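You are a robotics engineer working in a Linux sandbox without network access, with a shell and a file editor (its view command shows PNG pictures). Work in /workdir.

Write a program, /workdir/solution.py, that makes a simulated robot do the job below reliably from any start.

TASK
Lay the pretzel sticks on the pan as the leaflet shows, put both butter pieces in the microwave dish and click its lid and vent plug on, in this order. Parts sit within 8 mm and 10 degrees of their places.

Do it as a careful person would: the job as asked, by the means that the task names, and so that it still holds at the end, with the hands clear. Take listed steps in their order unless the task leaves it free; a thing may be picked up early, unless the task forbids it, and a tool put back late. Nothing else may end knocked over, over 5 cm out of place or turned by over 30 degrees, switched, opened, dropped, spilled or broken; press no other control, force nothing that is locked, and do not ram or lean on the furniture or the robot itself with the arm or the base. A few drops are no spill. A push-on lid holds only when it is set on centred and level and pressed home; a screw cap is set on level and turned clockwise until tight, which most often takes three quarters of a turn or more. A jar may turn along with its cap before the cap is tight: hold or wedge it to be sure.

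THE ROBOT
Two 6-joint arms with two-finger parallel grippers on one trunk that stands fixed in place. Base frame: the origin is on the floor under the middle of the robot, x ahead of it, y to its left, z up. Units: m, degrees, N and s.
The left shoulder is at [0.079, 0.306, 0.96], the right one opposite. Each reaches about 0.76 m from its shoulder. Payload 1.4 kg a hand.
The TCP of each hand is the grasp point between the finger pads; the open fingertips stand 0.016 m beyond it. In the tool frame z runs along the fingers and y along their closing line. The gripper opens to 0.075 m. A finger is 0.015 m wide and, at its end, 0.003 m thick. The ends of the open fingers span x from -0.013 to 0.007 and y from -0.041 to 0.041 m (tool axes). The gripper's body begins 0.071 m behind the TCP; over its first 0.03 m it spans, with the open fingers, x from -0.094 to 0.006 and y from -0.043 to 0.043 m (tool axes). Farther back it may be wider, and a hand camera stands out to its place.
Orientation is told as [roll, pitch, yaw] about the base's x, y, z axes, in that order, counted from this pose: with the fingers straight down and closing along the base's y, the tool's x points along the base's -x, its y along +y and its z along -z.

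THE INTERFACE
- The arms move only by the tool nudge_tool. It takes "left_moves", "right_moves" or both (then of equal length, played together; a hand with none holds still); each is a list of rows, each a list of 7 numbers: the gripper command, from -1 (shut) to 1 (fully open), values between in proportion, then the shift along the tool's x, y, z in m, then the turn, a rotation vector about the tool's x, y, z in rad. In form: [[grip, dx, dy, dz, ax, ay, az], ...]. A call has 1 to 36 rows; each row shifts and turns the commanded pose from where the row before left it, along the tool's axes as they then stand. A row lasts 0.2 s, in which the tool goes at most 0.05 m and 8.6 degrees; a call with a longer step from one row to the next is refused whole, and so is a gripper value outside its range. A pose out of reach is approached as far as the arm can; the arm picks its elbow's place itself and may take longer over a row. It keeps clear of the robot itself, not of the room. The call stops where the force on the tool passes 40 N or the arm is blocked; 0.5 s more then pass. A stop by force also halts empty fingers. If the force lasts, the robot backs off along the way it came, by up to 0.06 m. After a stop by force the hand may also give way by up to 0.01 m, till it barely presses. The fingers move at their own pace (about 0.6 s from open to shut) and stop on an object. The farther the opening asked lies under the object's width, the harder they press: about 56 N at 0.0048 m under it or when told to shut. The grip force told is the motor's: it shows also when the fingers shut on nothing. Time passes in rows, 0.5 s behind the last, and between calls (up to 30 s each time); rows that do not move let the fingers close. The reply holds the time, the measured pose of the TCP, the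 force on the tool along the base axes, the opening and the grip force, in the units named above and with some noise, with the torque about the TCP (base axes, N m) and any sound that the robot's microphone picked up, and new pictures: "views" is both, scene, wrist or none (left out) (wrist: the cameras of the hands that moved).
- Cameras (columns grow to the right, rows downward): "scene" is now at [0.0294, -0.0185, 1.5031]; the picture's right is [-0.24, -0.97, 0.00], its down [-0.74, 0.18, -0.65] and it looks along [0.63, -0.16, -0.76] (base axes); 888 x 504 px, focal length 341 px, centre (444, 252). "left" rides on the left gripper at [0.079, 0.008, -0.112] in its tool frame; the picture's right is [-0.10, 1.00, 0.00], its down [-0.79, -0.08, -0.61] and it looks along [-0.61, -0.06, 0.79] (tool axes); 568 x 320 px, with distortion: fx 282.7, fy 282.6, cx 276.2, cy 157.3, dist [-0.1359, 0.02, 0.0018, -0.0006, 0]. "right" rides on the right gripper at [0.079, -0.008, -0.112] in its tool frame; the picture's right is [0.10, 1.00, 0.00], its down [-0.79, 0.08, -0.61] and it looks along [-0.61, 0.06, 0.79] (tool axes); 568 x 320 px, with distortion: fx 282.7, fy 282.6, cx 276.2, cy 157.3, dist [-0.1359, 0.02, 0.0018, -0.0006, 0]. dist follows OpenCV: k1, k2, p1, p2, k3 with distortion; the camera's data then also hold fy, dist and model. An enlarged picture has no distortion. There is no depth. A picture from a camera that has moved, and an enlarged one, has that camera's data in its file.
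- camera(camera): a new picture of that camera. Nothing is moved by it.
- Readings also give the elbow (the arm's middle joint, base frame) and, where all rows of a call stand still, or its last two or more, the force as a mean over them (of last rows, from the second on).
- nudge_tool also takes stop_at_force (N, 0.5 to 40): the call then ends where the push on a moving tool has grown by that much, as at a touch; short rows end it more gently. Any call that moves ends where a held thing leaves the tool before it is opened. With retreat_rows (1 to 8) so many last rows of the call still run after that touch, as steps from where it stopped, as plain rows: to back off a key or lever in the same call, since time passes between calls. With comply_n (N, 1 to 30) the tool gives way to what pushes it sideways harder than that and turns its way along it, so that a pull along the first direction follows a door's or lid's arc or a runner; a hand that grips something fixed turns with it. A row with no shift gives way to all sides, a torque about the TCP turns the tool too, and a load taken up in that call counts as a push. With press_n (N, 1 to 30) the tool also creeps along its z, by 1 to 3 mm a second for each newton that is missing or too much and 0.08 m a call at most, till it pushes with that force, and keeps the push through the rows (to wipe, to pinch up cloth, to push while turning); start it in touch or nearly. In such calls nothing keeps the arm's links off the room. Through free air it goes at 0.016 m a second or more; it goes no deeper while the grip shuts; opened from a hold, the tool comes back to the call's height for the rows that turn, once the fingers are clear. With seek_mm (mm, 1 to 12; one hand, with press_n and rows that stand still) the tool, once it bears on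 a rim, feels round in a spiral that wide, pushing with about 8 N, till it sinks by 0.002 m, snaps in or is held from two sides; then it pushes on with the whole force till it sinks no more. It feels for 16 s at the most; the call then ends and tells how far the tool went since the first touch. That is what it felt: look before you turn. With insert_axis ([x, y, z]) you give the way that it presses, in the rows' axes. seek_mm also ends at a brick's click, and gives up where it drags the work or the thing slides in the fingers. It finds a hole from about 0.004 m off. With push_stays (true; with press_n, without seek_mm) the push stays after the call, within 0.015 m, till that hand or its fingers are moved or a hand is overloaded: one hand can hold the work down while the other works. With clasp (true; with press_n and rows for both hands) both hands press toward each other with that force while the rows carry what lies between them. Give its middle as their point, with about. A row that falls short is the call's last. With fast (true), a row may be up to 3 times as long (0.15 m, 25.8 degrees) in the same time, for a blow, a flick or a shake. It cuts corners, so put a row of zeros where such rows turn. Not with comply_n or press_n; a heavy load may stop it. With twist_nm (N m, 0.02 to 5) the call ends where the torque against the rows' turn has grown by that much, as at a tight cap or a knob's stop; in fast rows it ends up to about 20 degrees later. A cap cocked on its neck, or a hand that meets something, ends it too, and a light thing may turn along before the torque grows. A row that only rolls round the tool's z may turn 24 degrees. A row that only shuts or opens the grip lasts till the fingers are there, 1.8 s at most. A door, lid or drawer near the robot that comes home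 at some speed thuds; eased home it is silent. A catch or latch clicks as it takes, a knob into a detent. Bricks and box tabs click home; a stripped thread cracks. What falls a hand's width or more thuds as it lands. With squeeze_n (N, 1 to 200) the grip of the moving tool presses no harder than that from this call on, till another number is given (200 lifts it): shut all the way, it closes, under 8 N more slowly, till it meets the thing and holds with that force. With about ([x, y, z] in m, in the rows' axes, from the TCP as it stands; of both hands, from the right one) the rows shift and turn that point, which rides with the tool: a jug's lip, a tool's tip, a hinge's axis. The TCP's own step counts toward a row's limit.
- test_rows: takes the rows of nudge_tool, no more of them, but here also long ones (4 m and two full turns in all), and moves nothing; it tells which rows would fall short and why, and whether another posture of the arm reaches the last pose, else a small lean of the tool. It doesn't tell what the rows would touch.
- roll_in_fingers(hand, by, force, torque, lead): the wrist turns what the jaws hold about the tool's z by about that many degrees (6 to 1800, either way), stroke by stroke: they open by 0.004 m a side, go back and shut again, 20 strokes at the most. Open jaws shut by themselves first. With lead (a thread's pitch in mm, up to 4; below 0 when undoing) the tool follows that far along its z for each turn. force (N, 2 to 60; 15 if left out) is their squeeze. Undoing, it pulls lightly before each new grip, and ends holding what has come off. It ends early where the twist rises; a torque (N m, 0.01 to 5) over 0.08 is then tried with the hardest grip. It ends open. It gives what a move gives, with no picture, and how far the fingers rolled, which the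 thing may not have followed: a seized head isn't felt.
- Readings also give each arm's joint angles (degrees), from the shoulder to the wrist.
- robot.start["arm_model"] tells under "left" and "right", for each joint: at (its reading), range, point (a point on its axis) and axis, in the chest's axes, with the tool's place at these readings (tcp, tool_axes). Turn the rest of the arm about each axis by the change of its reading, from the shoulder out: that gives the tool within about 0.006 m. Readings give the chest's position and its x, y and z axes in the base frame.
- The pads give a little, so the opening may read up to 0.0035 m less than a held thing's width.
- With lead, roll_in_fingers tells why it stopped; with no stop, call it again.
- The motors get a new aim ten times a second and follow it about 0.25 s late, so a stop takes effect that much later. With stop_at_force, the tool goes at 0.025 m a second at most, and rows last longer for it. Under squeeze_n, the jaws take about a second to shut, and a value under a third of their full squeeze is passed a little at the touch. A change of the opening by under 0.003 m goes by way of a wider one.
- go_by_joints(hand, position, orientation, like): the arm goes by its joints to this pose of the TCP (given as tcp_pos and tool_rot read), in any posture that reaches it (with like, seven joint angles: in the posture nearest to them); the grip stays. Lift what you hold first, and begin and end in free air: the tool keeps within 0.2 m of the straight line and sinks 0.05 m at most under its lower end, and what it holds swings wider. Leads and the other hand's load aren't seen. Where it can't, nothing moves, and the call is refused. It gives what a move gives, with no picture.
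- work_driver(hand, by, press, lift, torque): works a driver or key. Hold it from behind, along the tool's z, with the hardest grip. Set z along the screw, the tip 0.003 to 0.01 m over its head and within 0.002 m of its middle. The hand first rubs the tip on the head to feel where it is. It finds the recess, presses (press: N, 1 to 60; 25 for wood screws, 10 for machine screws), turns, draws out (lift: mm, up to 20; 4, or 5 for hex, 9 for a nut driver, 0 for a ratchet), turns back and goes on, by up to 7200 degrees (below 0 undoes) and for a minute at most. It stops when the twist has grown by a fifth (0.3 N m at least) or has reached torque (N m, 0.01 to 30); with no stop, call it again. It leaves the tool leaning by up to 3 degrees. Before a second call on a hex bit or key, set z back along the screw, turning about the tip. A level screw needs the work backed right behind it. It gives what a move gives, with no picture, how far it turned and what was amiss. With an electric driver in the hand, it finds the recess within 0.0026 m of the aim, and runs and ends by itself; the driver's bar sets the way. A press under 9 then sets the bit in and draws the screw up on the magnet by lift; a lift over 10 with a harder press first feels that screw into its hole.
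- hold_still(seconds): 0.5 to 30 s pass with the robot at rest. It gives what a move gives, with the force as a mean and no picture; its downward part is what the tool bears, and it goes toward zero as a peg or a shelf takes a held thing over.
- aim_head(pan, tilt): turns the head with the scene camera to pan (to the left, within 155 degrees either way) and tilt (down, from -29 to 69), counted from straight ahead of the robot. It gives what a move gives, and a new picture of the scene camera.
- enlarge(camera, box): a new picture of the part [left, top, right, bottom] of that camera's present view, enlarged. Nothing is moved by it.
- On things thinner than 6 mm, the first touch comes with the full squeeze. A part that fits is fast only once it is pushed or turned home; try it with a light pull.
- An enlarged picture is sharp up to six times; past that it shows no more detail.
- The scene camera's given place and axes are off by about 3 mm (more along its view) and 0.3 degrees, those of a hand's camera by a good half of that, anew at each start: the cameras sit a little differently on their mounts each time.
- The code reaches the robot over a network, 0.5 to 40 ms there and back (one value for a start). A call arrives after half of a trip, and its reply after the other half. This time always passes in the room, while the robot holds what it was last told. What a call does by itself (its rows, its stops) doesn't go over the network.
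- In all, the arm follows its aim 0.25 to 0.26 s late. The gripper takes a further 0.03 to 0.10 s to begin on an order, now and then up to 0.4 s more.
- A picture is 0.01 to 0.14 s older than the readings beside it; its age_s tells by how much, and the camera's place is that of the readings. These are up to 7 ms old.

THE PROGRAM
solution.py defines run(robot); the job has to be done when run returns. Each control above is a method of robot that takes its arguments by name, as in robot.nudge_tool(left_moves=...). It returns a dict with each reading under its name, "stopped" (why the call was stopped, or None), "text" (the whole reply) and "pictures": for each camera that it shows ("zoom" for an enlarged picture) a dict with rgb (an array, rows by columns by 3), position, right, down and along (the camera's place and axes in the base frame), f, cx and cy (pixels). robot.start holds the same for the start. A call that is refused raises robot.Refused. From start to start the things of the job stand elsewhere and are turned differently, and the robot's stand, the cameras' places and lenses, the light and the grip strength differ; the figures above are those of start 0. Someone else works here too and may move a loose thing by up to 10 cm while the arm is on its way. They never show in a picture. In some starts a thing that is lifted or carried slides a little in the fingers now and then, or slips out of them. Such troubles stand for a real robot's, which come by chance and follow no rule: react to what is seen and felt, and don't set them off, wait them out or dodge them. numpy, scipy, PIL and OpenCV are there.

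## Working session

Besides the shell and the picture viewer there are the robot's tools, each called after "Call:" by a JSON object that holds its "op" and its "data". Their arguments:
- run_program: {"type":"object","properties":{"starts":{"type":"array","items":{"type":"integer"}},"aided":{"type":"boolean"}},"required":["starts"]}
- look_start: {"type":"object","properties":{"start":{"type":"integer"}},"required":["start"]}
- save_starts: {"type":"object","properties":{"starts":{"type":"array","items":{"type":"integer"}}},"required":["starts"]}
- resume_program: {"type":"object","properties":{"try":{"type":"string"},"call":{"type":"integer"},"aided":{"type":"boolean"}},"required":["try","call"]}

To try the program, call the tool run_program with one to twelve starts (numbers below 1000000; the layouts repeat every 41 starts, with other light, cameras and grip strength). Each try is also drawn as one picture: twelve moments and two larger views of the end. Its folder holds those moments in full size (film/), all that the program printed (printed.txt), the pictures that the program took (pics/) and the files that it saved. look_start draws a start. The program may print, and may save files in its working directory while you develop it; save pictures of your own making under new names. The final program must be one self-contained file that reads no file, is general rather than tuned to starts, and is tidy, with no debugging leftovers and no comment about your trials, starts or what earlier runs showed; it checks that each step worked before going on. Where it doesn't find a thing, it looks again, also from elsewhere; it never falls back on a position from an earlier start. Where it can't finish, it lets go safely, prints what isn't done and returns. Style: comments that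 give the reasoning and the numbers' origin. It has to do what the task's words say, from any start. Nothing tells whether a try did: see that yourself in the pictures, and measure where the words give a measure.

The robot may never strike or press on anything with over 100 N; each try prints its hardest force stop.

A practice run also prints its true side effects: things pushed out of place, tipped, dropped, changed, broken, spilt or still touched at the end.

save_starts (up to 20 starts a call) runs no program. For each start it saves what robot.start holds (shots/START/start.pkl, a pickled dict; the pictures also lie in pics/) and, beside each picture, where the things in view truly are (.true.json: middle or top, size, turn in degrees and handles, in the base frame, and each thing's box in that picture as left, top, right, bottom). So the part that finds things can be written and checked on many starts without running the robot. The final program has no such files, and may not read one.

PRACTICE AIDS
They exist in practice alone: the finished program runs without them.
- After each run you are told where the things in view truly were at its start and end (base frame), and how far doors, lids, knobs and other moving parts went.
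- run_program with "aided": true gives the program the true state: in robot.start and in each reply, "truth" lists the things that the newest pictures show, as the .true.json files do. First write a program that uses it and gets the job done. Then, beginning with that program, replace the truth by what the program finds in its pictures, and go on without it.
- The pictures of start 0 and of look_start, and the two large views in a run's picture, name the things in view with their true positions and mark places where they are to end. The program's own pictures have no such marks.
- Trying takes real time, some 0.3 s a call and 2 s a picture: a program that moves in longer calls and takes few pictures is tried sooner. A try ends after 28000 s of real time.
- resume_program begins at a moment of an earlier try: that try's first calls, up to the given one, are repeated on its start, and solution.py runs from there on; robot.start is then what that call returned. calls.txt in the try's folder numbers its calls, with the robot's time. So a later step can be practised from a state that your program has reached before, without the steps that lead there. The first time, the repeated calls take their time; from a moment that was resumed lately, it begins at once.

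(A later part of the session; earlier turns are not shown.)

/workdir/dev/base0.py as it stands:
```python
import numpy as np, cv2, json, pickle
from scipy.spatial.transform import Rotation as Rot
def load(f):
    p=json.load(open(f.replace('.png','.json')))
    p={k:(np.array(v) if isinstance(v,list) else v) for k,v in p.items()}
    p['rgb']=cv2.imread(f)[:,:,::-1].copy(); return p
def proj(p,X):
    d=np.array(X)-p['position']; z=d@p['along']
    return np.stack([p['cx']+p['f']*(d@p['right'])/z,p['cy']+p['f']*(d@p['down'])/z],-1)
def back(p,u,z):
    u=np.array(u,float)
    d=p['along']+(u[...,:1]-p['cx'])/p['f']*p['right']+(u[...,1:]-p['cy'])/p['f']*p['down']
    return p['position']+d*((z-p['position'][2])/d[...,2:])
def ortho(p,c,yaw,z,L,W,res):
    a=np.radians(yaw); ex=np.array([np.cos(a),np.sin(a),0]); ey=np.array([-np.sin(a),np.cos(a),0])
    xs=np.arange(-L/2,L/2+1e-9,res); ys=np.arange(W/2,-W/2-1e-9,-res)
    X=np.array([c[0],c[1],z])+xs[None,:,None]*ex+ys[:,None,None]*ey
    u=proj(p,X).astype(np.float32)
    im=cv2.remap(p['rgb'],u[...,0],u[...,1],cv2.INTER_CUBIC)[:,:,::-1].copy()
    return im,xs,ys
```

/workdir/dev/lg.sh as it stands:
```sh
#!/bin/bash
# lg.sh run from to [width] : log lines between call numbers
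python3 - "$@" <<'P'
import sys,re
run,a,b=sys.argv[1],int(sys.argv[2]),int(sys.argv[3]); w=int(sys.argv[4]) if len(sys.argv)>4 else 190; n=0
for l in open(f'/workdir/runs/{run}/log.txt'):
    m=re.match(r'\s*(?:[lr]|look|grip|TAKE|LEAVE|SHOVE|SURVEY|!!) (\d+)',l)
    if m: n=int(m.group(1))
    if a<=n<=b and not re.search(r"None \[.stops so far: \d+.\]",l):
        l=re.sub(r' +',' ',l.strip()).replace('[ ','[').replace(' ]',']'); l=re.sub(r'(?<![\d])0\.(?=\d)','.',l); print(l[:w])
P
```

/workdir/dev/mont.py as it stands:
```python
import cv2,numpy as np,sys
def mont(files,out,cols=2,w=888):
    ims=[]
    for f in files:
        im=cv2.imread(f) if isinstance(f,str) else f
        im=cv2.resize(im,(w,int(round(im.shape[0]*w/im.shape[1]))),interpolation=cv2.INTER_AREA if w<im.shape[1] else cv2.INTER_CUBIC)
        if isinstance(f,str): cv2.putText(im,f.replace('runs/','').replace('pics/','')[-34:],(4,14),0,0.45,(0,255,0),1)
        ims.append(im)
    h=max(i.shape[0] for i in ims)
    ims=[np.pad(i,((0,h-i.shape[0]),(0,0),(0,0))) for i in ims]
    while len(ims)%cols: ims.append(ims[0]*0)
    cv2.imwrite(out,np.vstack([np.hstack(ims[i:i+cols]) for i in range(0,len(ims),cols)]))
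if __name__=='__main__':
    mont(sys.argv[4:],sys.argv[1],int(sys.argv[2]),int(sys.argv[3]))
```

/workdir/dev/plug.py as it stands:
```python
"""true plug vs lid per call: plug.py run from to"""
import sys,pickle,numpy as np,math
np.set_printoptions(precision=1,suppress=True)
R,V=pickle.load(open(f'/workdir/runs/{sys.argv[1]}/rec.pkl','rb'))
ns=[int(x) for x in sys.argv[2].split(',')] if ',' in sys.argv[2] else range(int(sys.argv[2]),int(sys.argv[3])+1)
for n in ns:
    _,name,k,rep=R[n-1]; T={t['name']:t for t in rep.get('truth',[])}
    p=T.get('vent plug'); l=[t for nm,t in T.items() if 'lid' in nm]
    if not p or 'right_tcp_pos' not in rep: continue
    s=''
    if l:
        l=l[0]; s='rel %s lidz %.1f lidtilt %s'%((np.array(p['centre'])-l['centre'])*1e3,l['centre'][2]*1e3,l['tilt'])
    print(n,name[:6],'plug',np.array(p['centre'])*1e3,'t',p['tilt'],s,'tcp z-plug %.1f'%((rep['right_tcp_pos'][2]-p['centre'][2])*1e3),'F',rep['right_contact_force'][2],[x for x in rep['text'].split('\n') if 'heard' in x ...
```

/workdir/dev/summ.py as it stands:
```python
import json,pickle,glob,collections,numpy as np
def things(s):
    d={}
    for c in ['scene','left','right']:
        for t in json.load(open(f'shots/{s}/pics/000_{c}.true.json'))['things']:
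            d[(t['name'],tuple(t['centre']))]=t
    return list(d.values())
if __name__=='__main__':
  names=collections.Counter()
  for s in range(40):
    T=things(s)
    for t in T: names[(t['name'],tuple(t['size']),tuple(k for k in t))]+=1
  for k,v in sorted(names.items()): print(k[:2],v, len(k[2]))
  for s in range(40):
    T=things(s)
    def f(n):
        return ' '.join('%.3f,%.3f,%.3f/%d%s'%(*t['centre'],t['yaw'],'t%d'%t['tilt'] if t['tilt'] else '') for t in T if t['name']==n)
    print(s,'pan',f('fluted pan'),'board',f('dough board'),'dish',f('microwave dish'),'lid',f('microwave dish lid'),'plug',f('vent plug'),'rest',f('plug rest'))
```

```bash
cd /workdir; cat dev/m.py; cat dev/lib.py | head -40; python dev/m.py 2 800 29_83:335,343,608 29_89:335
```

```text
"""m.py cols width run:n ...  -> /tmp/m.png"""
import sys,cv2,numpy as np,os
cols,w=int(sys.argv[1]),int(sys.argv[2]); ims=[]
for a in sys.argv[3:]:
    r,n=a.split(':'); r,s=r.split('_')
    for k in n.split(','):
        f=[f for f in (f'runs/{int(r):03d}_start{s}/{p}{int(k):03d}.jpg' for p in 'vs') if os.path.exists(f)][0]
        im=cv2.imread(f); im=cv2.resize(im,(w,int(im.shape[0]*w/im.shape[1])),interpolation=cv2.INTER_AREA); cv2.putText(im,f'{s}:{k}',(3,15),0,.5,(0,255,0),1); ims.append(im)
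h=max(i.shape[0] for i in ims); ims=[np.pad(i,((0,h-i.shape[0]),(0,0),(0,0))) for i in ims]
while len(ims)%cols: ims.append(ims[0]*0)
cv2.imwrite('/tmp/m.png',np.vstack([np.hstack(ims[i:i+cols]) for i in range(0,len(ims),cols)]))
"""offline helpers: exec the sources, fake robot"""
import sys,glob,pickle,json,time,os
sys.path.insert(0,'/workdir/dev')
for f in sorted(glob.glob('/workdir/src/*.py')): exec(compile(open(f).read(),f,'exec'),globals())
from mont import mont
from summ import things as true_things
np.set_printoptions(precision=3,suppress=True,linewidth=200)
class FakeRobot:
    class Refused(Exception): pass
    def __init__(s,log): s.start=log[0]; s.log=log; s.k=0
    def aim_head(s,**k): return s.log[1]
    def enlarge(s,**k): s.k+=1; return s.log[2+(s.k-1)%2]
KINDS={'fluted pan':Pan,'salted pretzel stick':SaltedStick,'rye pretzel stick':RyeStick,'microwave dish':Dish,'whole butter stick':WholeButter,'half butter stick':HalfButter,'microwave dish lid':Lid,'vent plug':Plug,'butter board':ButterBoard,'dough board':DoughBoard}
def draw(view,things,scale=1):
    im=np.clip(view.rgb,0,255).astype(np.uint8)[:,:,::-1].copy()
    im=cv2.resize(im,None,fx=scale,fy=scale,interpolation=cv2.INTER_CUBIC)
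    for t in things:
        e=t.edges(apply(inv(t.place),view.eye))
        for u,v in (view.project(apply(t.place,e[:,:3]))+.5)*scale-.5:
            if abs(u)<5000 and abs(v)<5000: cv2.circle(im,(int(round(u)),int(round(v))),1 if scale>1 else 0,(0,0,255),-1)
    return im
from base0 import load
class Cam:
    def __init__(s,d): s.d=d; s.cast=d['cast']; s.gap=d['gap']; s.pose=d['tool']
    def eye(s,g): return s.d['eye']
    blinds=Arm.blinds
def past(run,n):
    """a recorded hand view with the things as then estimated"""
    R,V=pickle.load(open(f'runs/{run}/rec.pkl','rb')); d=[v for v in V if v['n']==n][-1]
    shots=[r[0] for r in R if r[1] in ('camera','enlarge','aim_head')]
    f=[f for f in sorted(glob.glob(f'runs/{run}/pics/*.png'),key=lambda f:int(os.path.basename(f).split('_')[0])) if '/000_' not in f][shots.index(n)]
    T=[]
    for k,p,h in d['things']: t=globals()[k](p); t.was_held=h; T.append(t)
    return View(load(f),Cam(d)),T
def mmdeg(t): return np.round(t/spread(1,1),1)
```

View /tmp/m.png

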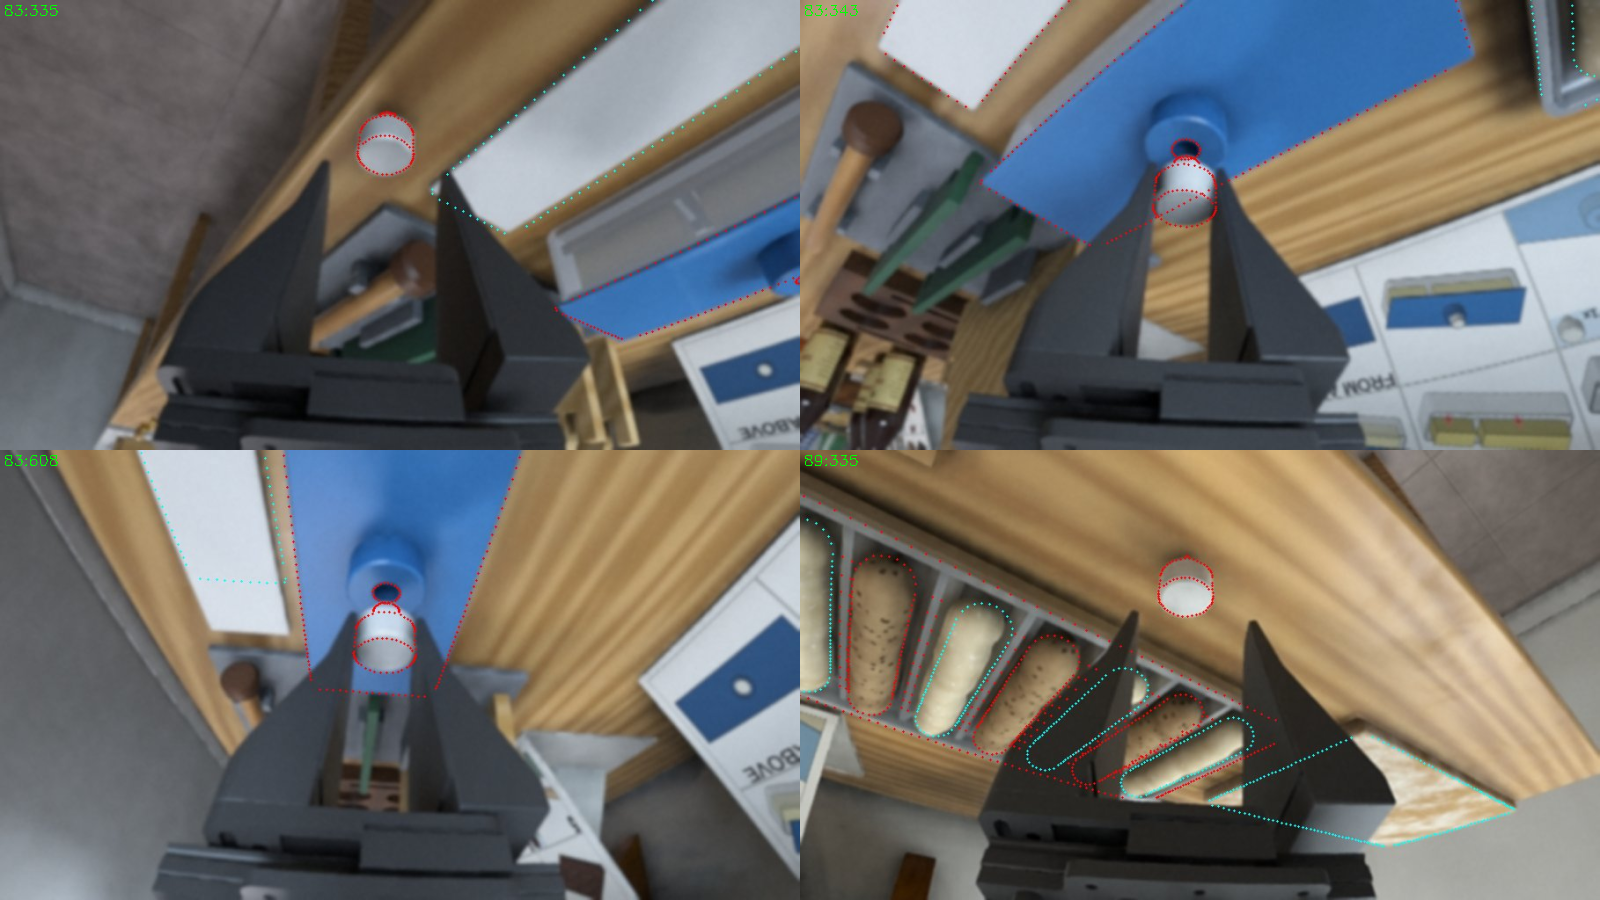

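```bash
cd /workdir; grep -n "heard" runs/029_start90/log.txt runs/029_start96/log.txt | cut -c1-140; grep -l "pop" runs/0*/log.txt; grep -n "TAKE.*plug" runs/029_start90/log.txt runs/029_start96/log.txt | cut -c1-200
```

```text
runs/029_start90/log.txt:395:   !! 363 None ['heard: snap']
runs/029_start90/log.txt:468:   !! 430 None ['heard: snap']
runs/029_start90/log.txt:470:   !! 431 None ['heard: pop']
runs/029_start90/log.txt:478:   !! 437 None ['heard: snap']
runs/029_start90/log.txt:480:   !! 438 None ['heard: pop']
runs/029_start90/log.txt:491:   !! 447 None ['heard: snap']
runs/029_start90/log.txt:493:   !! 448 None ['heard: pop']
runs/029_start90/log.txt:528:   !! 479 None ['heard: snap']
runs/029_start96/log.txt:341:   !! 317 None ['heard: snap']
runs/029_start96/log.txt:368:   !! 340 None ['heard: snap']
runs/029_start96/log.txt:370:   !! 341 None ['heard: pop']
runs/029_start96/log.txt:385:   !! 353 None ['heard: snap']
runs/015_start45/log.txt
runs/027_start12/log.txt
runs/027_start55/log.txt
runs/029_start90/log.txt
runs/029_start96/log.txt
runs/029_start90/log.txt:404:TAKE 371 vent plug (0.228 -0.432 0.742 y0 t0) right cost 0.3 grasp (-0.004 0.000 0.012 p15 y0 r0) to closed dish (0.000 0.000 0.023 y0 t0) t=1867
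runs/029_start90/log.txt:407:TAKE 374 vent plug (0.228 -0.432 0.742 y0 t0) right cost 0.8 grasp (-0.003 0.000 0.011 p0 y0 r0) to closed dish (0.000 0.000 0.023 y0 t0) t=1881
runs/029_start90/log.txt:410:TAKE 377 vent plug (0.228 -0.432 0.742 y0 t0) right cost 1.0 grasp (-0.003 0.000 0.011 p0 y0 r0) to closed dish (0.000 0.000 0.023 y0 t0) t=1896
runs/029_start90/log.txt:413:TAKE 380 vent plug (0.228 -0.432 0.742 y0 t0) right cost 1.6 grasp (-0.007 0.000 0.011 p35 y0 r0) to closed dish (0.000 0.000 0.023 y0 t0) t=1916
runs/029_start90/log.txt:416:TAKE 383 vent plug (0.228 -0.432 0.742 y0 t0) right cost 1.7 grasp (-0.003 0.000 0.011 p0 y0 r0) to closed dish (0.000 0.000 0.023 y0 t0) t=1931
runs/029_start90/log.txt:419:TAKE 386 vent plug (0.228 -0.432 0.742 y0 t0) right cost 1.8 grasp (-0.002 0.000 0.012 p-10 y0 r0) to closed dish (0.000 0.000 0.023 y0 t0) t=1956
runs/029_start96/log.txt:350:TAKE 325 vent plug (0.333 0.263 0.741 y-0 t0) right cost 1.9 grasp (-0.007 0.000 0.011 p40 y0 r0) to closed dish (0.000 0.000 0.023 y0 t0) t=1529
```

```bash
cd /workdir; dev/lg.sh 029_start96 333 355 150; python dev/plug.py 029_start96 337 354;  python dev/plug.py 029_start90 427,428,429,430,431,436,437,438,446,447,448,478,479,480
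```

```text
grip 333 (.0, 2) {'squeeze_n': 30} gap 20.8 29.0
r 334 n3 (.331 .257 .777 p40 y59 r0) miss [-.3 -.1 -2.9 -.1 -0. .1] F [.9 .9 -1.8] gap 20.8
look 335 d [-.1 -.5 -.9 -.1 .1 -0.] | DB 86/.78/2.4, Plug 54/.74/.8 | held [-2. -.1 -8.5 -45.5 16. -78.2]
LEAVE 335 vent plug closed dish (.000 .000 .023 y0 t0) pivot 1
r 336 n28 (.428 -.290 .851 p40 y3 r-0) miss [-.6 1.8 -.8 -.3 .2 .1] F [-1.7 .3 .3] gap 20.8
look 337 d [-.3 .7 -.5 .2 -.1 -0.] | CD 107/.79/1.8, SS 51/.59/2.3, SS 25/.79/1.0, RS 35/.60/2.2, Plug 53/.92/4.2 | held [.3 0. .2 -0. -.5 0.]
berth c2.2 lean 0 lift .0 swing 0
r 338 n4 (.430 -.290 .823 p40 y3 r-0) miss [-.7 -.3 -1.3 -.1 .3 .2] F [-.2 -.5 .9] gap 20.8
look 339 d [-.2 .2 -.3 .1 0. -0.] | CD 147/.75/.7, SS 50/.55/2.6, SS 23/.79/.4, RS 30/.57/.2, Plug 53/.83/4.2 | held [.4 .1 .2 -.1 -.7 .1]
berth c2.0 lean 0 lift .0 swing 0
!! 340 None ['heard: snap']
r 340 n4 (.430 -.290 .807 p39 y3 r-0) miss [-1. -.3 1.8 .1 .1 0.] F [-.4 .4 4.] gap 20.8 {'push': 0}
!! 341 None ['heard: pop']
r 341 n1 (.430 -.290 .807 p39 y3 r-0) miss [-.7 -.5 1.7 -0. .1 .1] F [-2.9 -.3 4.4] gap 20.8 {'push': 0}
r 342 n2 (.430 -.290 .825 p39 y3 r-0) miss [.1 .4 2.2 -.1 -.2 .1] F [-.3 -.6 -1.8] gap 20.8
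look 343 d [0. .3 -.1 .1 -0. 0.] | ~CD 130/.74/6.5, SS 49/.55/2.4, SS 24/.78/.7, RS 30/.57/.4, Plug 54/.90/4.5 | held [.5 0. .3 -.2 -1. .2]
berth c2.0 lean 0 lift .0 swing 0
r 344 n2 (.426 -.290 .820 p39 y3 r-0) miss [.1 -.7 -.1 -.1 -0. -.2] F [1.2 -.7 .6] gap 20.8
r 345 n4 (.426 -.290 .807 p39 y3 r-0) miss [7.6 .2 9.6 0. -2. .2] F [-2.7 .5 5.5] gap 20.8 {'push': 0}
r 346 n1 (.426 -.290 .807 p39 y3 r-0) miss [7.8 .1 9.3 .1 -2. -0.] F [-1.4 -.2 5.9] gap 20.8 {'push': np.float64(1.2000000000000002)}
r 347 n1 (.426 -.290 .807 p39 y3 r-0) miss [7.9 .1 9.1 .1 -2. -0.] F [-2.4 .3 7.7] gap 20.8 {'push': np.float64(3.0)}
r 348 n1 (.426 -.290 .807 p39 y3 r-0) miss [8.4 .1 9.4 .1 -2.2 -0.] F [-2.2 -.6 5.3] gap 20.8 {'push': 0}
r 349 n2 (.426 -.290 .825 p39 y3 r-0) miss [-.5 -.2 .1 0. 0. -.1] F [-.7 0. -2.] gap 20.8
look 350 d [-.1 .4 -.1 .1 0. 0.] | CD 150/.74/.5, SS 49/.53/1.9, SS 24/.79/.5, RS 32/.56/1.5, Plug 53/.90/5.5 | held [.4 0. .3 -.2 -1.2 .1]
berth c2.0 lean 0 lift .0 swing -0
r 351 n2 (.422 -.290 .820 p39 y3 r-0) miss [.3 -.6 .3 -.1 -.1 -.1] F [-2.4 -.1 1.8] gap 20.8
r 352 n4 (.422 -.290 .807 p39 y3 r-0) miss [.1 .1 2.2 0. 0. .2] F [-1.7 -1.1 3.1] gap 20.8 {'push': 0}
!! 353 None ['heard: snap']
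r 353 n1 (.422 -.290 .807 p39 y3 r-0) miss [-.2 -.1 1.5 -0. -.1 .1] F [-2.6 1. 3.6] gap 20.8 {'push': np.float64(1.2000000000000002)}
r 354 n1 (.422 -.290 .807 p39 y3 r-0) miss [.2 -0. 1.6 0. -.1 .1] F [-3.7 .5 2.5] gap 20.8 {'push': 0}
grip 355 (.027,) {} gap 26.9 .1
338 nudge_ plug [ 435. -287.  805.] t 1 rel [ 1.  0. 27.] lidz 778.0 lidtilt 0 tcp z-plug 8.7 F 0.9 
340 nudge_ plug [ 435. -287.  793.] t 1 rel [ 0.  0. 15.] lidz 778.0 lidtilt 0 tcp z-plug 8.1 F 4.0 ['heard: snap']
341 nudge_ plug [ 435. -287.  793.] t 1 rel [ 0.  0. 15.] lidz 778.0 lidtilt 0 tcp z-plug 8.1 F 4.4 ['heard: pop']
342 nudge_ plug [ 436. -286.  811.] t 1 rel [ 9.  1. 33.] lidz 778.0 lidtilt 0 tcp z-plug 8.8 F -1.8 
344 nudge_ plug [ 432. -288.  804.] t 2 rel [ 5. -1. 26.] lidz 778.0 lidtilt 0 tcp z-plug 8.5 F 0.6 
345 nudge_ plug [ 440. -287.  802.] t 1 rel [12.  0. 24.] lidz 778.0 lidtilt 0 tcp z-plug 7.0 F 5.5 
346 nudge_ plug [ 441. -287.  802.] t 1 rel [13.  0. 24.] lidz 778.0 lidtilt 0 tcp z-plug 6.7 F 5.9 
347 nudge_ plug [ 441. -287.  801.] t 1 rel [13.  0. 23.] lidz 778.0 lidtilt 0 tcp z-plug 7.3 F 7.7 
348 nudge_ plug [ 441. -287.  802.] t 1 rel [13.  0. 24.] lidz 778.0 lidtilt 0 tcp z-plug 6.5 F 5.3 
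349 nudge_ plug [ 431. -287.  810.] t 2 rel [ 3.  0. 32.] lidz 778.0 lidtilt 0 tcp z-plug 8.0 F -2.0 
351 nudge_ plug [ 429. -288.  805.] t 2 rel [ 1. -1. 27.] lidz 778.0 lidtilt 0 tcp z-plug 8.2 F 1.8 
352 nudge_ plug [ 428. -287.  794.] t 2 rel [ 0.  0. 16.] lidz 778.0 lidtilt 0 tcp z-plug 7.9 F 3.1 
353 nudge_ plug [ 428. -287.  793.] t 2 rel [ 0.  0. 15.] lidz 778.0 lidtilt 0 tcp z-plug 8.2 F 3.6 ['heard: snap']
354 nudge_ plug [ 428. -287.  793.] t 2 rel [ 0.  0. 15.] lidz 778.0 lidtilt 0 tcp z-plug 8.4 F 2.5 
427 nudge_ plug [ 390. -461.  793.] t 4 rel [-1.  0. 15.] lidz 778.0 lidtilt 0 tcp z-plug 12.2 F 5.7 
428 nudge_ plug [ 390. -461.  793.] t 4 rel [-1.  0. 15.] lidz 778.0 lidtilt 0 tcp z-plug 12.2 F 8.0 
429 nudge_ plug [ 390. -461.  793.] t 4 rel [-1.  0. 15.] lidz 778.0 lidtilt 0 tcp z-plug 12.0 F 8.8 
430 nudge_ plug [ 390. -461.  793.] t 4 rel [-1.  0. 15.] lidz 778.0 lidtilt 0 tcp z-plug 11.5 F 10.8 ['heard: snap']
431 nudge_ plug [ 391. -461.  794.] t 4 rel [ 0.  0. 16.] lidz 778.0 lidtilt 0 tcp z-plug 13.0 F 0.0 ['heard: pop']
436 nudge_ plug [ 390. -461.  794.] t 5 rel [-1.  0. 16.] lidz 778.0 lidtilt 0 tcp z-plug 13.0 F 2.1 
437 nudge_ plug [ 390. -461.  793.] t 5 rel [-1.  0. 15.] lidz 778.0 lidtilt 0 tcp z-plug 13.0 F 1.8 ['heard: snap']
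438 nudge_ plug [ 390. -461.  793.] t 5 rel [-1.  0. 15.] lidz 778.0 lidtilt 0 tcp z-plug 13.1 F 3.1 ['heard: pop']
446 nudge_ plug [ 390. -460.  793.] t 4 rel [-1.  0. 15.] lidz 778.0 lidtilt 0 tcp z-plug 12.7 F 3.4 
447 nudge_ plug [ 390. -460.  793.] t 4 rel [-1.  0. 15.] lidz 778.0 lidtilt 0 tcp z-plug 12.2 F 5.1 ['heard: snap']
448 nudge_ plug [ 391. -460.  794.] t 4 rel [ 0.  0. 16.] lidz 778.0 lidtilt 0 tcp z-plug 12.7 F 0.1 ['heard: pop']
478 nudge_ plug [ 390. -460.  793.] t 5 rel [ 0.  0. 15.] lidz 778.0 lidtilt 0 tcp z-plug 15.7 F 3.4 
479 nudge_ plug [ 390. -460.  793.] t 5 rel [ 0.  0. 15.] lidz 778.0 lidtilt 0 tcp z-plug 15.3 F 3.9 ['heard: snap']
480 nudge_ plug [ 390. -460.  793.] t 5 rel [ 0.  0. 15.] lidz 778.0 lidtilt 0 tcp z-plug 15.8 F 2.4 
```

```bash
cd /workdir; cat > dev/t4a.py <<'E'
import pickle,numpy as np
D=pickle.load(open('/tmp/t4_0.pkl','rb'))+pickle.load(open('/tmp/t4_1.pkl','rb'))
def feats(d):
    w,i,o=d['w'],d['inv'],d['out']; mean=w[i].sum()/max(i.sum(),1)
    F=np.c_[np.maximum(o[:,:2],0),np.maximum(-o[:,:2],0)]**2*i[:,None]
    four=(w@F+3*mean)/(F.sum(0)+3)
    G=o[:,:2]**2*i[:,None]; two=(w@G+3*mean)/(G.sum(0)+3)
    return dict(q=d['q'],two=min(mean,1.5*two.min()),sides2=min(mean,2*four[[1,3]].min()),sides3=min(mean,3*four[[1,3]].min()),four3=min(mean,3*four.min()),four2=min(mean,2*four.min()),
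       geo=np.prod(four)**.25,geos=np.sqrt(four[1]*four[3]),mix=min(np.sqrt(four[1]*four[3]),2*two.min()),mix2=min(mean,1.5*np.sqrt(four[1]*four[3]),1.5*np.sqrt(four[0]*four[2])),mix3=min(mean,2*np.sqrt(four[1]*four[3]),2*np.sqrt(four[0]*four[2])))
D=[d for d in D if d['sur']<5]
good=[d for d in D if abs(d['off'][1])<.005 and abs(d['off'][0])<.01 and d['k']==0]
side=[d for d in D if abs(d['off'][1])>.009]
long_=[d for d in D if abs(d['off'][1])<.009 and abs(d['off'][0])>.018]
print(len(D),len(good),len(side),len(long_))
G,S,L=([feats(d) for d in X] for X in (good,side,long_))
for k in G[0]:
    g=np.array([f[k] for f in G]); s=np.array([f[k] for f in S]); l=np.array([f[k] for f in L])
    print('%7s'%k,' '.join('thr %.3f side %.1f%% long %.0f%% |'%(t,100*(s>t).mean(),100*(l>t).mean()) for t in np.quantile(g,[.001,.005,.02,.05])),'median %.2f'%np.median(g))
g=np.array([f['q'] for f in G]); print('now', (g<.19).mean(), np.mean([f['q']>.19 for f in S]))
print([(d['run'][-6:],d['n'],round(d['q'],2),np.round(d['off']*1e3).tolist()) for d in D if d['k']==0 and abs(d['off'][1])>.009 and d['q']>.19][:20])
E
python dev/t4a.py
```

```text
1580 354 741 416
      q thr 0.210 side 6.9% long 92% | thr 0.231 side 5.7% long 89% | thr 0.266 side 3.2% long 80% | thr 0.312 side 1.3% long 62% | median 0.49
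    two thr 0.210 side 6.2% long 82% | thr 0.231 side 5.1% long 75% | thr 0.266 side 2.8% long 63% | thr 0.312 side 0.9% long 47% | median 0.49
 sides2 thr 0.210 side 4.3% long 92% | thr 0.231 side 3.0% long 89% | thr 0.266 side 1.2% long 80% | thr 0.312 side 0.4% long 62% | median 0.49
 sides3 thr 0.210 side 5.9% long 92% | thr 0.231 side 4.6% long 89% | thr 0.266 side 2.8% long 80% | thr 0.312 side 0.8% long 62% | median 0.49
  four3 thr 0.210 side 5.9% long 92% | thr 0.231 side 4.6% long 89% | thr 0.266 side 2.8% long 80% | thr 0.312 side 0.8% long 62% | median 0.49
  four2 thr 0.210 side 4.3% long 92% | thr 0.231 side 3.0% long 88% | thr 0.266 side 1.2% long 78% | thr 0.312 side 0.4% long 60% | median 0.49
    geo thr 0.208 side 5.0% long 88% | thr 0.214 side 4.6% long 86% | thr 0.260 side 1.6% long 69% | thr 0.313 side 0.3% long 47% | median 0.49
   geos thr 0.199 side 6.3% long 95% | thr 0.225 side 3.5% long 92% | thr 0.254 side 2.0% long 87% | thr 0.302 side 0.7% long 74% | median 0.47
    mix thr 0.199 side 6.2% long 93% | thr 0.225 side 3.4% long 89% | thr 0.254 side 2.0% long 80% | thr 0.302 side 0.7% long 67% | median 0.47
   mix2 thr 0.210 side 6.7% long 91% | thr 0.231 side 5.3% long 86% | thr 0.266 side 3.1% long 74% | thr 0.312 side 1.2% long 59% | median 0.49
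   mix3 thr 0.210 side 6.9% long 92% | thr 0.231 side 5.7% long 89% | thr 0.266 side 3.2% long 80% | thr 0.312 side 1.3% long 62% | median 0.49
now 0.0 0.09986504723346828
[('art107', 90, np.float64(0.2), [-6.0, 28.0, 3.0]), ('tart42', 130, np.float64(0.3), [-87.0, 71.0, 0.0]), ('tart42', 132, np.float64(0.31), [-87.0, 69.0, 1.0]), ('tart42', 153, np.float64(0.3), [99.0, 39.0, 2.0]), ('tart42', 155, np.float64(0.35), [99.0, 38.0, 1.0]), ('tart55', 162, np.float64(0.37), [-2.0, 9.0, -1.0])]
```

```bash
cd /workdir; cat src/50_survey.py
```

```text
# ---------------------------------------------------------------------------------------------
# Finding the things with the head camera
# ---------------------------------------------------------------------------------------------

WOOD = (0.25, 0.41)                 # the table's colour
TABLE_DEPTH, TABLE_WIDTH = 0.47, 1.04   # of the part that this job uses, from the front left corner
FAINT, CLEAR = 0.03, 0.09           # scores of finds: things in full view get 0.07 to 0.8, clutter up to 0.07
SURE = 0.25                         # the half butter stick gets up to 0.2 as a whole one


def blur(image, sigma):
    return cv2.GaussianBlur(np.asarray(image, np.float32), (0, 0), sigma)


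def level_grid(xs, ys):
    return np.stack(np.meshgrid(xs, ys, [TABLE], indexing="ij"), -1)[:, :, 0]


def find_corner(view):
    """(x, y) of the table's front left corner: where the wood ends towards the robot and to the left."""
    xs, ys = np.arange(0.1, 0.9, 0.002), np.arange(-0.3, 0.9, 0.002)
    rgb = np.nan_to_num(view.sample(view.rgb, view.project(level_grid(xs, ys))))
    wood = likeness(rgb, WOOD, 0.15) > 0.5
    rows = np.flatnonzero(wood[:, ys < 0.3].mean(1) > 0.5)
    if not len(rows):
        raise Setback("the table is not to be seen")
    # The top's front face shows too, for about 1 cm; it is darker than the top.
    strip = slice(rows[0], rows[0] + 14)
    front = rows[0] + 2 + np.diff(np.median(tones(rgb[strip])[:, ys < 0.3, 0], axis=1))[1:].argmax()
    columns = np.flatnonzero(wood[front:front + 30].mean(0) > 0.3)
    return np.array([xs[front], ys[columns[-1]]])


def specks(view):
    """Density of small dark spots: where brightness curves upward in every direction."""
    (xx, xy), (_, yy) = map(np.gradient, np.gradient(np.log(view.rgb.sum(2) + 24)))
    return blur((xx + yy) / 2 - np.hypot((xx - yy) / 2, xy) > 0.02, 3)


class Chart:
    """The table as from above: a view of its left half and one of its right, resampled on its plane."""
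    step = 0.002

    def __init__(self, views, corner):
        self.views, self.corner = views, corner
        self.points = level_grid(corner[0] + np.arange(-0.04, TABLE_DEPTH, self.step),
                                 corner[1] + np.arange(-TABLE_WIDTH, 0.04, self.step))
        left, right = (view.sample(np.dstack([view.rgb, specks(view)]), view.project(self.points))
                       for view in self.views)
        layers = np.nan_to_num(np.where(np.isfinite(left), left, right))
        tone, self.rgb, self.specks = tones(layers[..., :3]), blur(layers[..., :3], 0.7), np.minimum(layers[..., 3] / 0.05, 1)
        # The wood is the measure of the camera's colour cast and of the uneven light.
        camera = views[0].camera
        if isinstance(camera, Head):
            camera.cast = np.median(tone[likeness(self.rgb, WOOD, 0.08) > 0.5][:, 1:], axis=0) - WOOD
        wood = self.like(WOOD, 0.04) + 1e-4
        self.light = tone[..., 0] - blur(tone[..., 0] * wood, 0.07 / self.step) / blur(wood, 0.07 / self.step)
        # Edges by their direction, as twice its angle, so that clutter averages out.
        slopes = np.gradient(tone * (1, 2, 2), axis=(0, 1))
        doubled = ((slopes[0] + 1j * slopes[1]) ** 2).sum(2)
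        self.edges = np.complex64(doubled / (np.abs(doubled) + 0.05 ** 2))
        self.open = np.ones(wood.shape, np.float32)     # where no part has been found yet
        self.leaflets = self.find_leaflets()
        self.bare = self.open.copy()                    # where nothing at all has

    def like(self, colour, tint):
        return likeness(self.rgb, self.views[0].camera.cast + colour, tint)

    def find_leaflets(self):
        """Boxes for the cards that stand at the back, leaning away by 15 degrees or more."""
        paper = (self.like((0.01, 0.03), 0.07) > 0.5) & (self.points[..., 0] > self.corner[0] + 0.3)
        boxes = []
        for outline in cv2.findContours(np.uint8(paper), cv2.RETR_EXTERNAL, cv2.CHAIN_APPROX_NONE)[0]:
            hull = cv2.convexHull(outline)
            if cv2.contourArea(hull) * self.step ** 2 < 0.01 or hull[..., 1].max() < len(paper) - 9:
                continue
            cv2.fillConvexPoly(self.open, hull, 0)
            corners = [self.points[row, column] for column, row in cv2.approxPolyDP(hull, 3, True)[:, 0]]
            sides = [(a, b) for a, b in zip(corners, np.roll(corners, 1, 0)) if abs(a[1] - b[1]) > 0.12]
            if sides:
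                a, b = sorted(min(sides, key=lambda side: side[0][0] + side[1][0]), key=lambda end: end[1])
                foot = flat(*(a + b) / 2, math.atan2(a[0] - b[0], b[1] - a[1]))
                card = Box.between((0, -norm(b - a) / 2, 0), (0.1, norm(b - a) / 2, 0.28))
                boxes.append(card.at(foot @ frame(rotation=turn((0, 15 * DEG, 0)))))
        return boxes

    def view_of(self, point):
        return self.views[int(point[1] < self.corner[1] - TABLE_WIDTH / 2)]

    def cells(self, points):
        """Where points show on the chart, as (column, row)."""
        return (self.views[0].slide(points, TABLE) - self.points[0, 0])[:, 1::-1] / self.step

    def surface(self, kind):
        """How much each cell looks like the kind's surface, 0 to 1."""
        own = self.like(kind.colour, kind.tint)
        if kind in (Plug, ButterBoard, SaltedStick):
            own *= np.clip(self.light / 0.3, 0, 1)      # brighter than the wood, unlike the pan
        if kind is RyeStick:
            own *= 1.5 * self.specks                    # its colour is nearly the wood's
        if kind in (ButterBoard, Dish):
            own = np.maximum(own, 0.7 * self.like(Butter.colour, Butter.tint))
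        if kind is Plug:                                # even on white, it stands out from its shadow
            disc = cv2.getStructuringElement(cv2.MORPH_ELLIPSE, (15, 15))
            own *= np.minimum(cv2.morphologyEx(blur(self.light, 0.7), cv2.MORPH_TOPHAT, disc) / 0.12, 1)
        return own if issubclass(kind, Part) else own * self.bare

    def leads(self, kind, surface):
        """Likely places of the kind's top face, by its surface and outline: (score, point on the table, yaw)."""
        half_x, half_y, radius, height = kind.face
        above = self.views[0].eye[2] - TABLE
        step = self.step * (above - kind.foot - height) / above
        size = [fft.next_fast_len(n + int(half_x / step)) for n in surface.shape]
        reach = int(math.hypot(half_x, half_y) / step) + 4
        ticks = np.arange(-reach, reach + 1) * step
        plane = level_grid(ticks, ticks)
        spectra = fft.fft2(self.edges, size), fft.fft2(surface * self.open, size)
        # Parts lie any way round; the pan, dish and boards stand roughly along the table.
        turns = (0, math.pi) if issubclass(kind, Part) else (60 * DEG, 120 * DEG)
        yaws, scores = np.arange(*turns, 0.008 / half_x) if half_x > radius else [0.0], []
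        for yaw in yaws:
            distance = Box(flat(0, 0, 0, yaw), (half_x - radius, half_y - radius, 9), radius).distance(plane)
            slopes = np.gradient(distance / step)
            ring, inside = np.exp(-0.5 * (distance / 0.002) ** 2), distance < -0.002
            kernels = ring * (slopes[0] - 1j * slopes[1]) ** 2 / ring.sum(), inside / inside.sum()
            outline, filled = (fft.ifft2(spectrum * fft.fft2(np.complex64(kernel), size)).real
                               for spectrum, kernel in zip(spectra, kernels))
            scores.append(np.roll(outline * filled, (-reach, -reach), (0, 1))[:surface.shape[0], :surface.shape[1]])
        best, which = np.max(scores, 0), np.argmax(scores, 0)
        peaks = np.argwhere(best == cv2.dilate(best, np.ones((9, 9))))
        peaks = sorted(map(tuple, peaks), key=lambda peak: -best[peak])[:3 + 2 * kind.count]
        return [(best[peak], self.points[peak], yaws[which[peak]]) for peak in peaks if best[peak] > best.max() / 4]

    def lay(self, kind, point, height, yaw, supports):
        """The resting pose in which the point at that height over the thing's origin shows at `point`."""
        view = self.view_of(point)
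        if not issubclass(kind, Part):
            return flat(*view.slide(point, TABLE + kind.foot + height)[:2], TABLE + kind.foot, yaw)
        # Most likely it lies on the table, a board or the floor of the pan or dish ...
        floors, z = [box for box in supports if min(box.half[:2]) > 0.015 and box.top < TABLE + 0.015], TABLE
        for _ in range(3):
            pose = resting(kind, *view.slide(point, z + height)[:2], yaw, floors)
            z = pose[2, 3]
        core = apply(pose, sole(kind.face[0] - 0.005, kind.face[1] - 0.005, -kind.foot / 2))
        if np.all(ground_under(core, supports) < core[:, 2]):
            return pose
        # ... but if something is in its way there, it lies on that: go down the line of sight.
        z = TABLE + 0.1
        while True:
            pose = resting(kind, *view.slide(point, z + height)[:2], yaw, supports)
            if pose[2, 3] > z - 0.0005:
                return pose
            z = max(pose[2, 3], z - 0.008)

    def claim(self, thing):
        """Keep later finds from making use of what this thing explains."""
        view = self.view_of(thing.centre)
        cells = self.cells(apply(thing.place, thing.edges(apply(inv(thing.place), view.eye))[:, :3]))
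        hull, line = cv2.convexHull(np.int32(np.round(cells))), np.zeros(self.open.shape, np.uint8)
        cv2.fillConvexPoly(self.open if isinstance(thing, Part) else self.bare, hull, 0)
        if isinstance(thing, ButterBoard):              # its white corners would pass for the plug
            self.edges[cv2.polylines(line, [hull], True, 1, 3) > 0] = 0

    def share(self, thing, surface):
        """How much of the thing's top looks like it and isn't claimed by another."""
        half_x, half_y, _, height = thing.face
        top = Box(flat(*thing.centre + height * UP, yaw_of(thing.pose)), (half_x - 0.005, half_y - 0.006, 0)).grid(half_y / 3)
        return np.nan_to_num(View.sample(surface * self.open, self.cells(top)[None])).mean()

    def find(self, kind, count, supports, lost=()):
        """Up to so many things of a kind, best first: (score, thing)."""
        surface, guesses, found = self.surface(kind), [], []
        for score, point, yaw in self.leads(kind, surface):
            thing, view = kind(self.lay(kind, point, kind.face[3], yaw, supports)), self.view_of(point)
            for _ in range(2):
                fit = Fit(view, thing, thing.pose, np.diag(spread((3, 3, 0), (0, 0, 3)) ** 2))
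                thing.pose = self.lay(kind, fit.pose[:3, 3], 0, yaw_of(fit.pose), supports)
            if kind is Dish:
                thing.pose = max((thing.pose, thing.pose @ flat(0, 0, 0, math.pi)), key=self.divider_shows)
            # If a hand has looked for it here in vain, it is either clutter or hard to make out.
            doubts = sum(isinstance(old, kind) and old.covers(thing, view) for old in lost)
            thing.least_quality *= 0.75 ** doubts
            guesses.append((math.sqrt(score) * (fit.quality - thing.chance + Thing.chance) * 0.6 ** doubts, thing))
        while guesses and len(found) < count:
            scores = [score * self.share(thing, surface) for score, thing in guesses]
            if max(scores) < FAINT:
                break
            found.append((max(scores), guesses.pop(np.argmax(scores))[1]))
            self.claim(found[-1][1])
        return found

    def divider_shows(self, pose):
        """How much brighter than its surroundings the place of the dish's white divider is."""
        before, on, after = (View.sample(self.light, self.cells(apply(pose, sole(0, 0.01, 0.008) + (DIVIDER + x, 0, 0)))[None]).mean()
                             for x in (-0.008, 0, 0.008))
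        return on - max(before, after)


def merge(known, finds, view):
    """The things of one kind, from those known before and the new finds.

    One that hasn't moved keeps its finer estimate.  One that isn't found is taken to be hidden
    where it was, unless a clear find elsewhere accounts for it.
    """
    left, kept, new = list(known), [], []
    for score, find in finds:
        same = [old for old in left if old.shows_as(find, view)][:1]
        left = [old for old in left if old not in same]
        kept += same
        new += [] if same else [(score, find)]
    others = sorted(new + [(SURE if old.carrier else CLEAR, old) for old in left], key=lambda entry: -entry[0])
    return kept + [thing for _, thing in others]


def supports_among(things, world):
    return [world.fixed[REST]] + [box for thing in things if not isinstance(thing, (Stick, Butter)) for box in thing.boxes()]


def admit(world, thing, view):
    """Start estimating a new find.  Its height and tilt are sure, unless it lies at the edge of something."""
    supports = [box for other in world.things if other is not thing for box in other.boxes()]
    around = apply(thing.pose, sole(thing.face[0], thing.face[1] - 0.005, 0))
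    unsure = isinstance(thing, Part) and np.ptp(ground_under(around, supports)) > 0
    world.enter(thing, spread((8, 8, 2), (3, 3, 5)) if unsure else spread((8, 8, 0.3), (0.2, 0.2, 5)))
    world.observe(view, thing, 0.1)


def survey(world, head):
    """Find everything anew."""
    head.wide.refresh()
    world.corner = find_corner(head.wide)
    chart = Chart([head.zoom(apply(flat(*world.corner, TABLE), [(x, y, 0) for x in (-0.04, TABLE_DEPTH) for y in ys]))
                   for ys in ((0.04, -0.66), (-0.34, -TABLE_WIDTH))], world.corner)
    world.fixed = furniture(world.corner) + chart.leaflets
    dishes = [thing for thing in world.lost + world.things if isinstance(thing, Dish)]
    held, found = [thing for thing in world.things if thing.holder], []
    for kind in world.kinds:
        known = [thing for thing in world.all(kind) if thing not in held]
        count = kind.count - sum(isinstance(thing, kind) for thing in held)
        if count:
            found += merge(known, chart.find(kind, count, supports_among(found, world), world.lost), head.wide)[:count]
        for butter in world.all(Butter):
            if butter.carrier and found and isinstance(found[-1], Dish):
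                butter.carrier = found[-1]
    for thing in world.things:
        if thing not in found + held:
            world.forget(thing)
    world.things = found + held
    for thing in found:
        if thing not in world.slots:
            # By now butter may hide the divider, but a dish that was shifted hasn't been turned round.
            if isinstance(thing, Dish) and dishes and thing.pose[:3, 0] @ dishes[0].pose[:3, 0] < 0:
                thing.pose = thing.pose @ flat(0, 0, 0, math.pi)
            admit(world, thing, chart.view_of(thing.centre))


def spot_missing(world, view, kind):
    """Look in a hand's view for one more thing of a kind.  Tells whether there is one."""
    chart = Chart([view, view], world.corner)
    for thing in world.things:
        chart.claim(thing)
    for score, thing in chart.find(kind, 1, supports_among(world.things, world)):
        if score > CLEAR:
            world.things.append(thing)
            admit(world, thing, view)
            return True
    return False
```

```bash
cd /workdir; grep -n "TAKE\|SETBACK\|LEAVE\|SHOVE" runs/029_start112/log.txt | grep -A8 "TAKE.* lid" | head -12 | cut -c1-190; echo; grep -n "TAKE\|SETBACK\|LEAVE\|SHOVE\|SOUND" runs/029_start107/log.txt | grep -A30 "TAKE.*plug" | head -32 | cut -c1-190; echo; grep -n -m1 -B6 -A8 "fell short" runs/029_start101/log.txt | cut -c1-260
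```

```text
388:TAKE 359 lid (0.704 -0.305 0.735 y95 t1) right cost 6.5 grasp (0.002 -0.007 0.018 p43 y105 r0) to dish (0.000 0.000 0.049 y0 t0) t=1561
392:SETBACK the lid is not where it was expected
397:TAKE 368 lid (0.704 -0.305 0.735 y95 t0) right cost 5.4 grasp (-0.000 -0.007 0.018 p40 y90 r0) to dish (0.000 0.000 0.049 y0 t0) t=1617
401:SETBACK the lid is not where it was expected
407:TAKE 377 lid (0.704 -0.305 0.735 y96 t0) right cost 4.6 grasp (-0.002 -0.007 0.018 p43 y75 r0) to dish (0.000 0.000 0.049 y0 t0) t=1668
419:LEAVE 388 lid dish (0.000 0.000 0.049 y0 t0) pivot 0
447:TAKE 413 lid (0.482 -0.331 0.776 y-94 t0) right cost 0.0 grasp (-0.000 -0.004 0.019 p15 y90 r0) to dish (0.000 0.000 0.049 y0 t0) t=1802
459:LEAVE 423 lid dish (0.000 0.000 0.049 y0 t0) pivot 0
461:SETBACK the dish is not where it was expected
465:LEAVE 429 lid dish (0.000 0.000 0.049 y0 t0) pivot 0
467:SETBACK the dish is not where it was expected
475:SETBACK no dish is to be seen

403:TAKE 378 vent plug (0.329 -0.241 0.742 y0 t4) right cost 0.5 grasp (-0.004 0.000 0.012 p15 y0 r0) to closed dish (0.000 0.000 0.023 y0 t0) t=1843
405:SOUND vent plug (0.328 -0.241 0.742 y0 t4) -> (0.332 -0.242 0.738 y2 t63)
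407:SETBACK from near, the grip planned for the vent plug looks poor
411:TAKE 385 vent plug (0.334 -0.243 0.738 y2 t59) right cost 13.7 grasp (-0.007 0.000 0.009 p55 y0 r0) to closed dish (0.000 0.000 0.023 y0 t0) t=1878
420:SETBACK the fingers didn't get down beside the vent plug
424:TAKE 398 vent plug (0.334 -0.242 0.738 y1 t62) right cost 17.9 grasp (-0.007 0.000 0.009 p55 y0 r0) to closed dish (0.000 0.000 0.023 y0 t0) t=1922
435:LEAVE 408 vent plug closed dish (0.000 0.000 0.023 y0 t0) pivot -4
515:SETBACK the vent plug doesn't go home
518:LEAVE 483 vent plug closed dish (0.000 0.000 0.023 y0 t0) pivot -11
532:SETBACK the right arm stopped in row 2 (right hand): the held thing left the tool; the commanded pose is now the measured one
538:TAKE 501 vent plug (0.453 -0.378 0.742 y0 t0) right cost 0.8 grasp (-0.004 0.000 0.012 p10 y0 r0) to closed dish (0.000 0.000 0.023 y0 t0) t=2203
540:SOUND vent plug (0.453 -0.378 0.742 y0 t0) -> (0.427 -0.357 0.783 y-173 t178)
542:SETBACK from near, the grip planned for the vent plug looks poor
545:TAKE 507 vent plug (0.427 -0.357 0.783 y-173 t177) right cost 31.4 grasp (-0.007 -0.000 -0.008 p-60 y-0 r180) to None (0.478 -0.341 0.737 y-90 t100) t=2250
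555:LEAVE 516 vent plug None (0.478 -0.341 0.737 y-90 t100) pivot 5
571:SETBACK the vent plug is not where it was expected
576:TAKE 534 vent plug (0.466 -0.371 0.741 y-0 t0) right cost 0.3 grasp (-0.004 0.000 0.012 p15 y0 r0) to closed dish (0.000 0.000 0.023 y0 t0) t=2369
578:SOUND vent plug (0.466 -0.371 0.741 y-0 t0) -> (0.466 -0.373 0.736 y-165 t59)
580:SETBACK from near, the grip planned for the vent plug looks poor
583:TAKE 540 vent plug (0.466 -0.374 0.736 y-165 t58) right cost 9.1 grasp (-0.001 0.000 0.013 p-25 y0 r0) to closed dish (0.000 0.000 0.023 y0 t0) t=2399
585:SOUND vent plug (0.467 -0.373 0.736 y-165 t59) -> (0.467 -0.373 0.738 y113 t88)
587:SETBACK from near, the grip planned for the vent plug looks poor
591:SETBACK no way is found to put a vent plug in its place
593:SETBACK no way is found to put a vent plug in its place
595:SETBACK no way is found to put a vent plug in its place
597:SETBACK no way is found to put a vent plug in its place

541-SETBACK the dish is not where it was expected
542-   look 498 d [ 1.3  0.2  0.4  0.  -0.2  0.1] | Pan 59/0.80/3.6, xDish 37/0.01/0.1, DB 55/0.84/2.4, SS 25/0.43/2.4, RS 34/0.47/1.5, xLid 142/0.24/11.8 | held [ 0.   0.1 -0.1 -0.   0.  -0. ]
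543-   r 500 n11 (0.324 -0.020 0.814 p15 y0 r0) miss [-6.9 -3.1 -7.3 -0.6  1.  -0. ] F [ 1.  -0.7 -1.1] gap 30.4 
544-SURVEY 502 14 
545-   l 503 n10 (0.368 0.330 0.885 p-10 y0 r0) miss [ 1.9  1.2 -0.4 -0.2 -0.5  0.2] F [-3.   0.4 -0.2] gap 31.2 
546-   look 504 d [ 1.   0.1  0.1  0.1 -0.2 -0.1] | DB 76/0.98/1.9, SS 31/0.79/3.2, SS 39/0.56/1.4, RS 28/0.78/0.1 
547:SETBACK the left arm fell short
548-   l 505 n10 (0.368 0.080 0.885 p-10 y0 r0) miss [ 0.6 17.   0.8  0.6 -0.1 -0.2] F [-1.1  0.4 -0.4] gap 31.2 
549-   l 507 n16 (0.200 0.500 0.980 p10 y25 r0) miss [-4.2 -4.3 -2.7 -0.5  1.5  0. ] F [-0.1 -2.7 -1.6] gap 31.2 
550-   r 508 n2 (0.316 -0.024 0.816 p14 y0 r-1) miss [-3.  -2.6 -0.6 -0.5  0.7  0. ] F [ 0.5  1.  -5.7] gap 30.4 
551-   r 509 n10 (0.324 0.130 0.814 p15 y0 r0) miss [-3.4 -2.4 -7.9 -0.4  0.8 -0.1] F [ 0.4 -0.7 -2.4] gap 30.4 
552-SURVEY 511 14 
553-   l 512 n10 (0.370 0.330 0.885 p-10 y0 r0) miss [ 0.2 -0.4 -4.7 -0.5  0.   0.8] F [-3.8  0.5 -0.6] gap 31.2 
554-   look 513 d [ 0.7  0.2 -0.   0.1 -0.1 -0. ] | xLid 106/0.10/4.6, DB 73/0.99/1.3, SS 32/0.64/2.4, SS 37/0.51/2.0, RS 28/0.82/0.9 
555-SETBACK the left arm fell short
```

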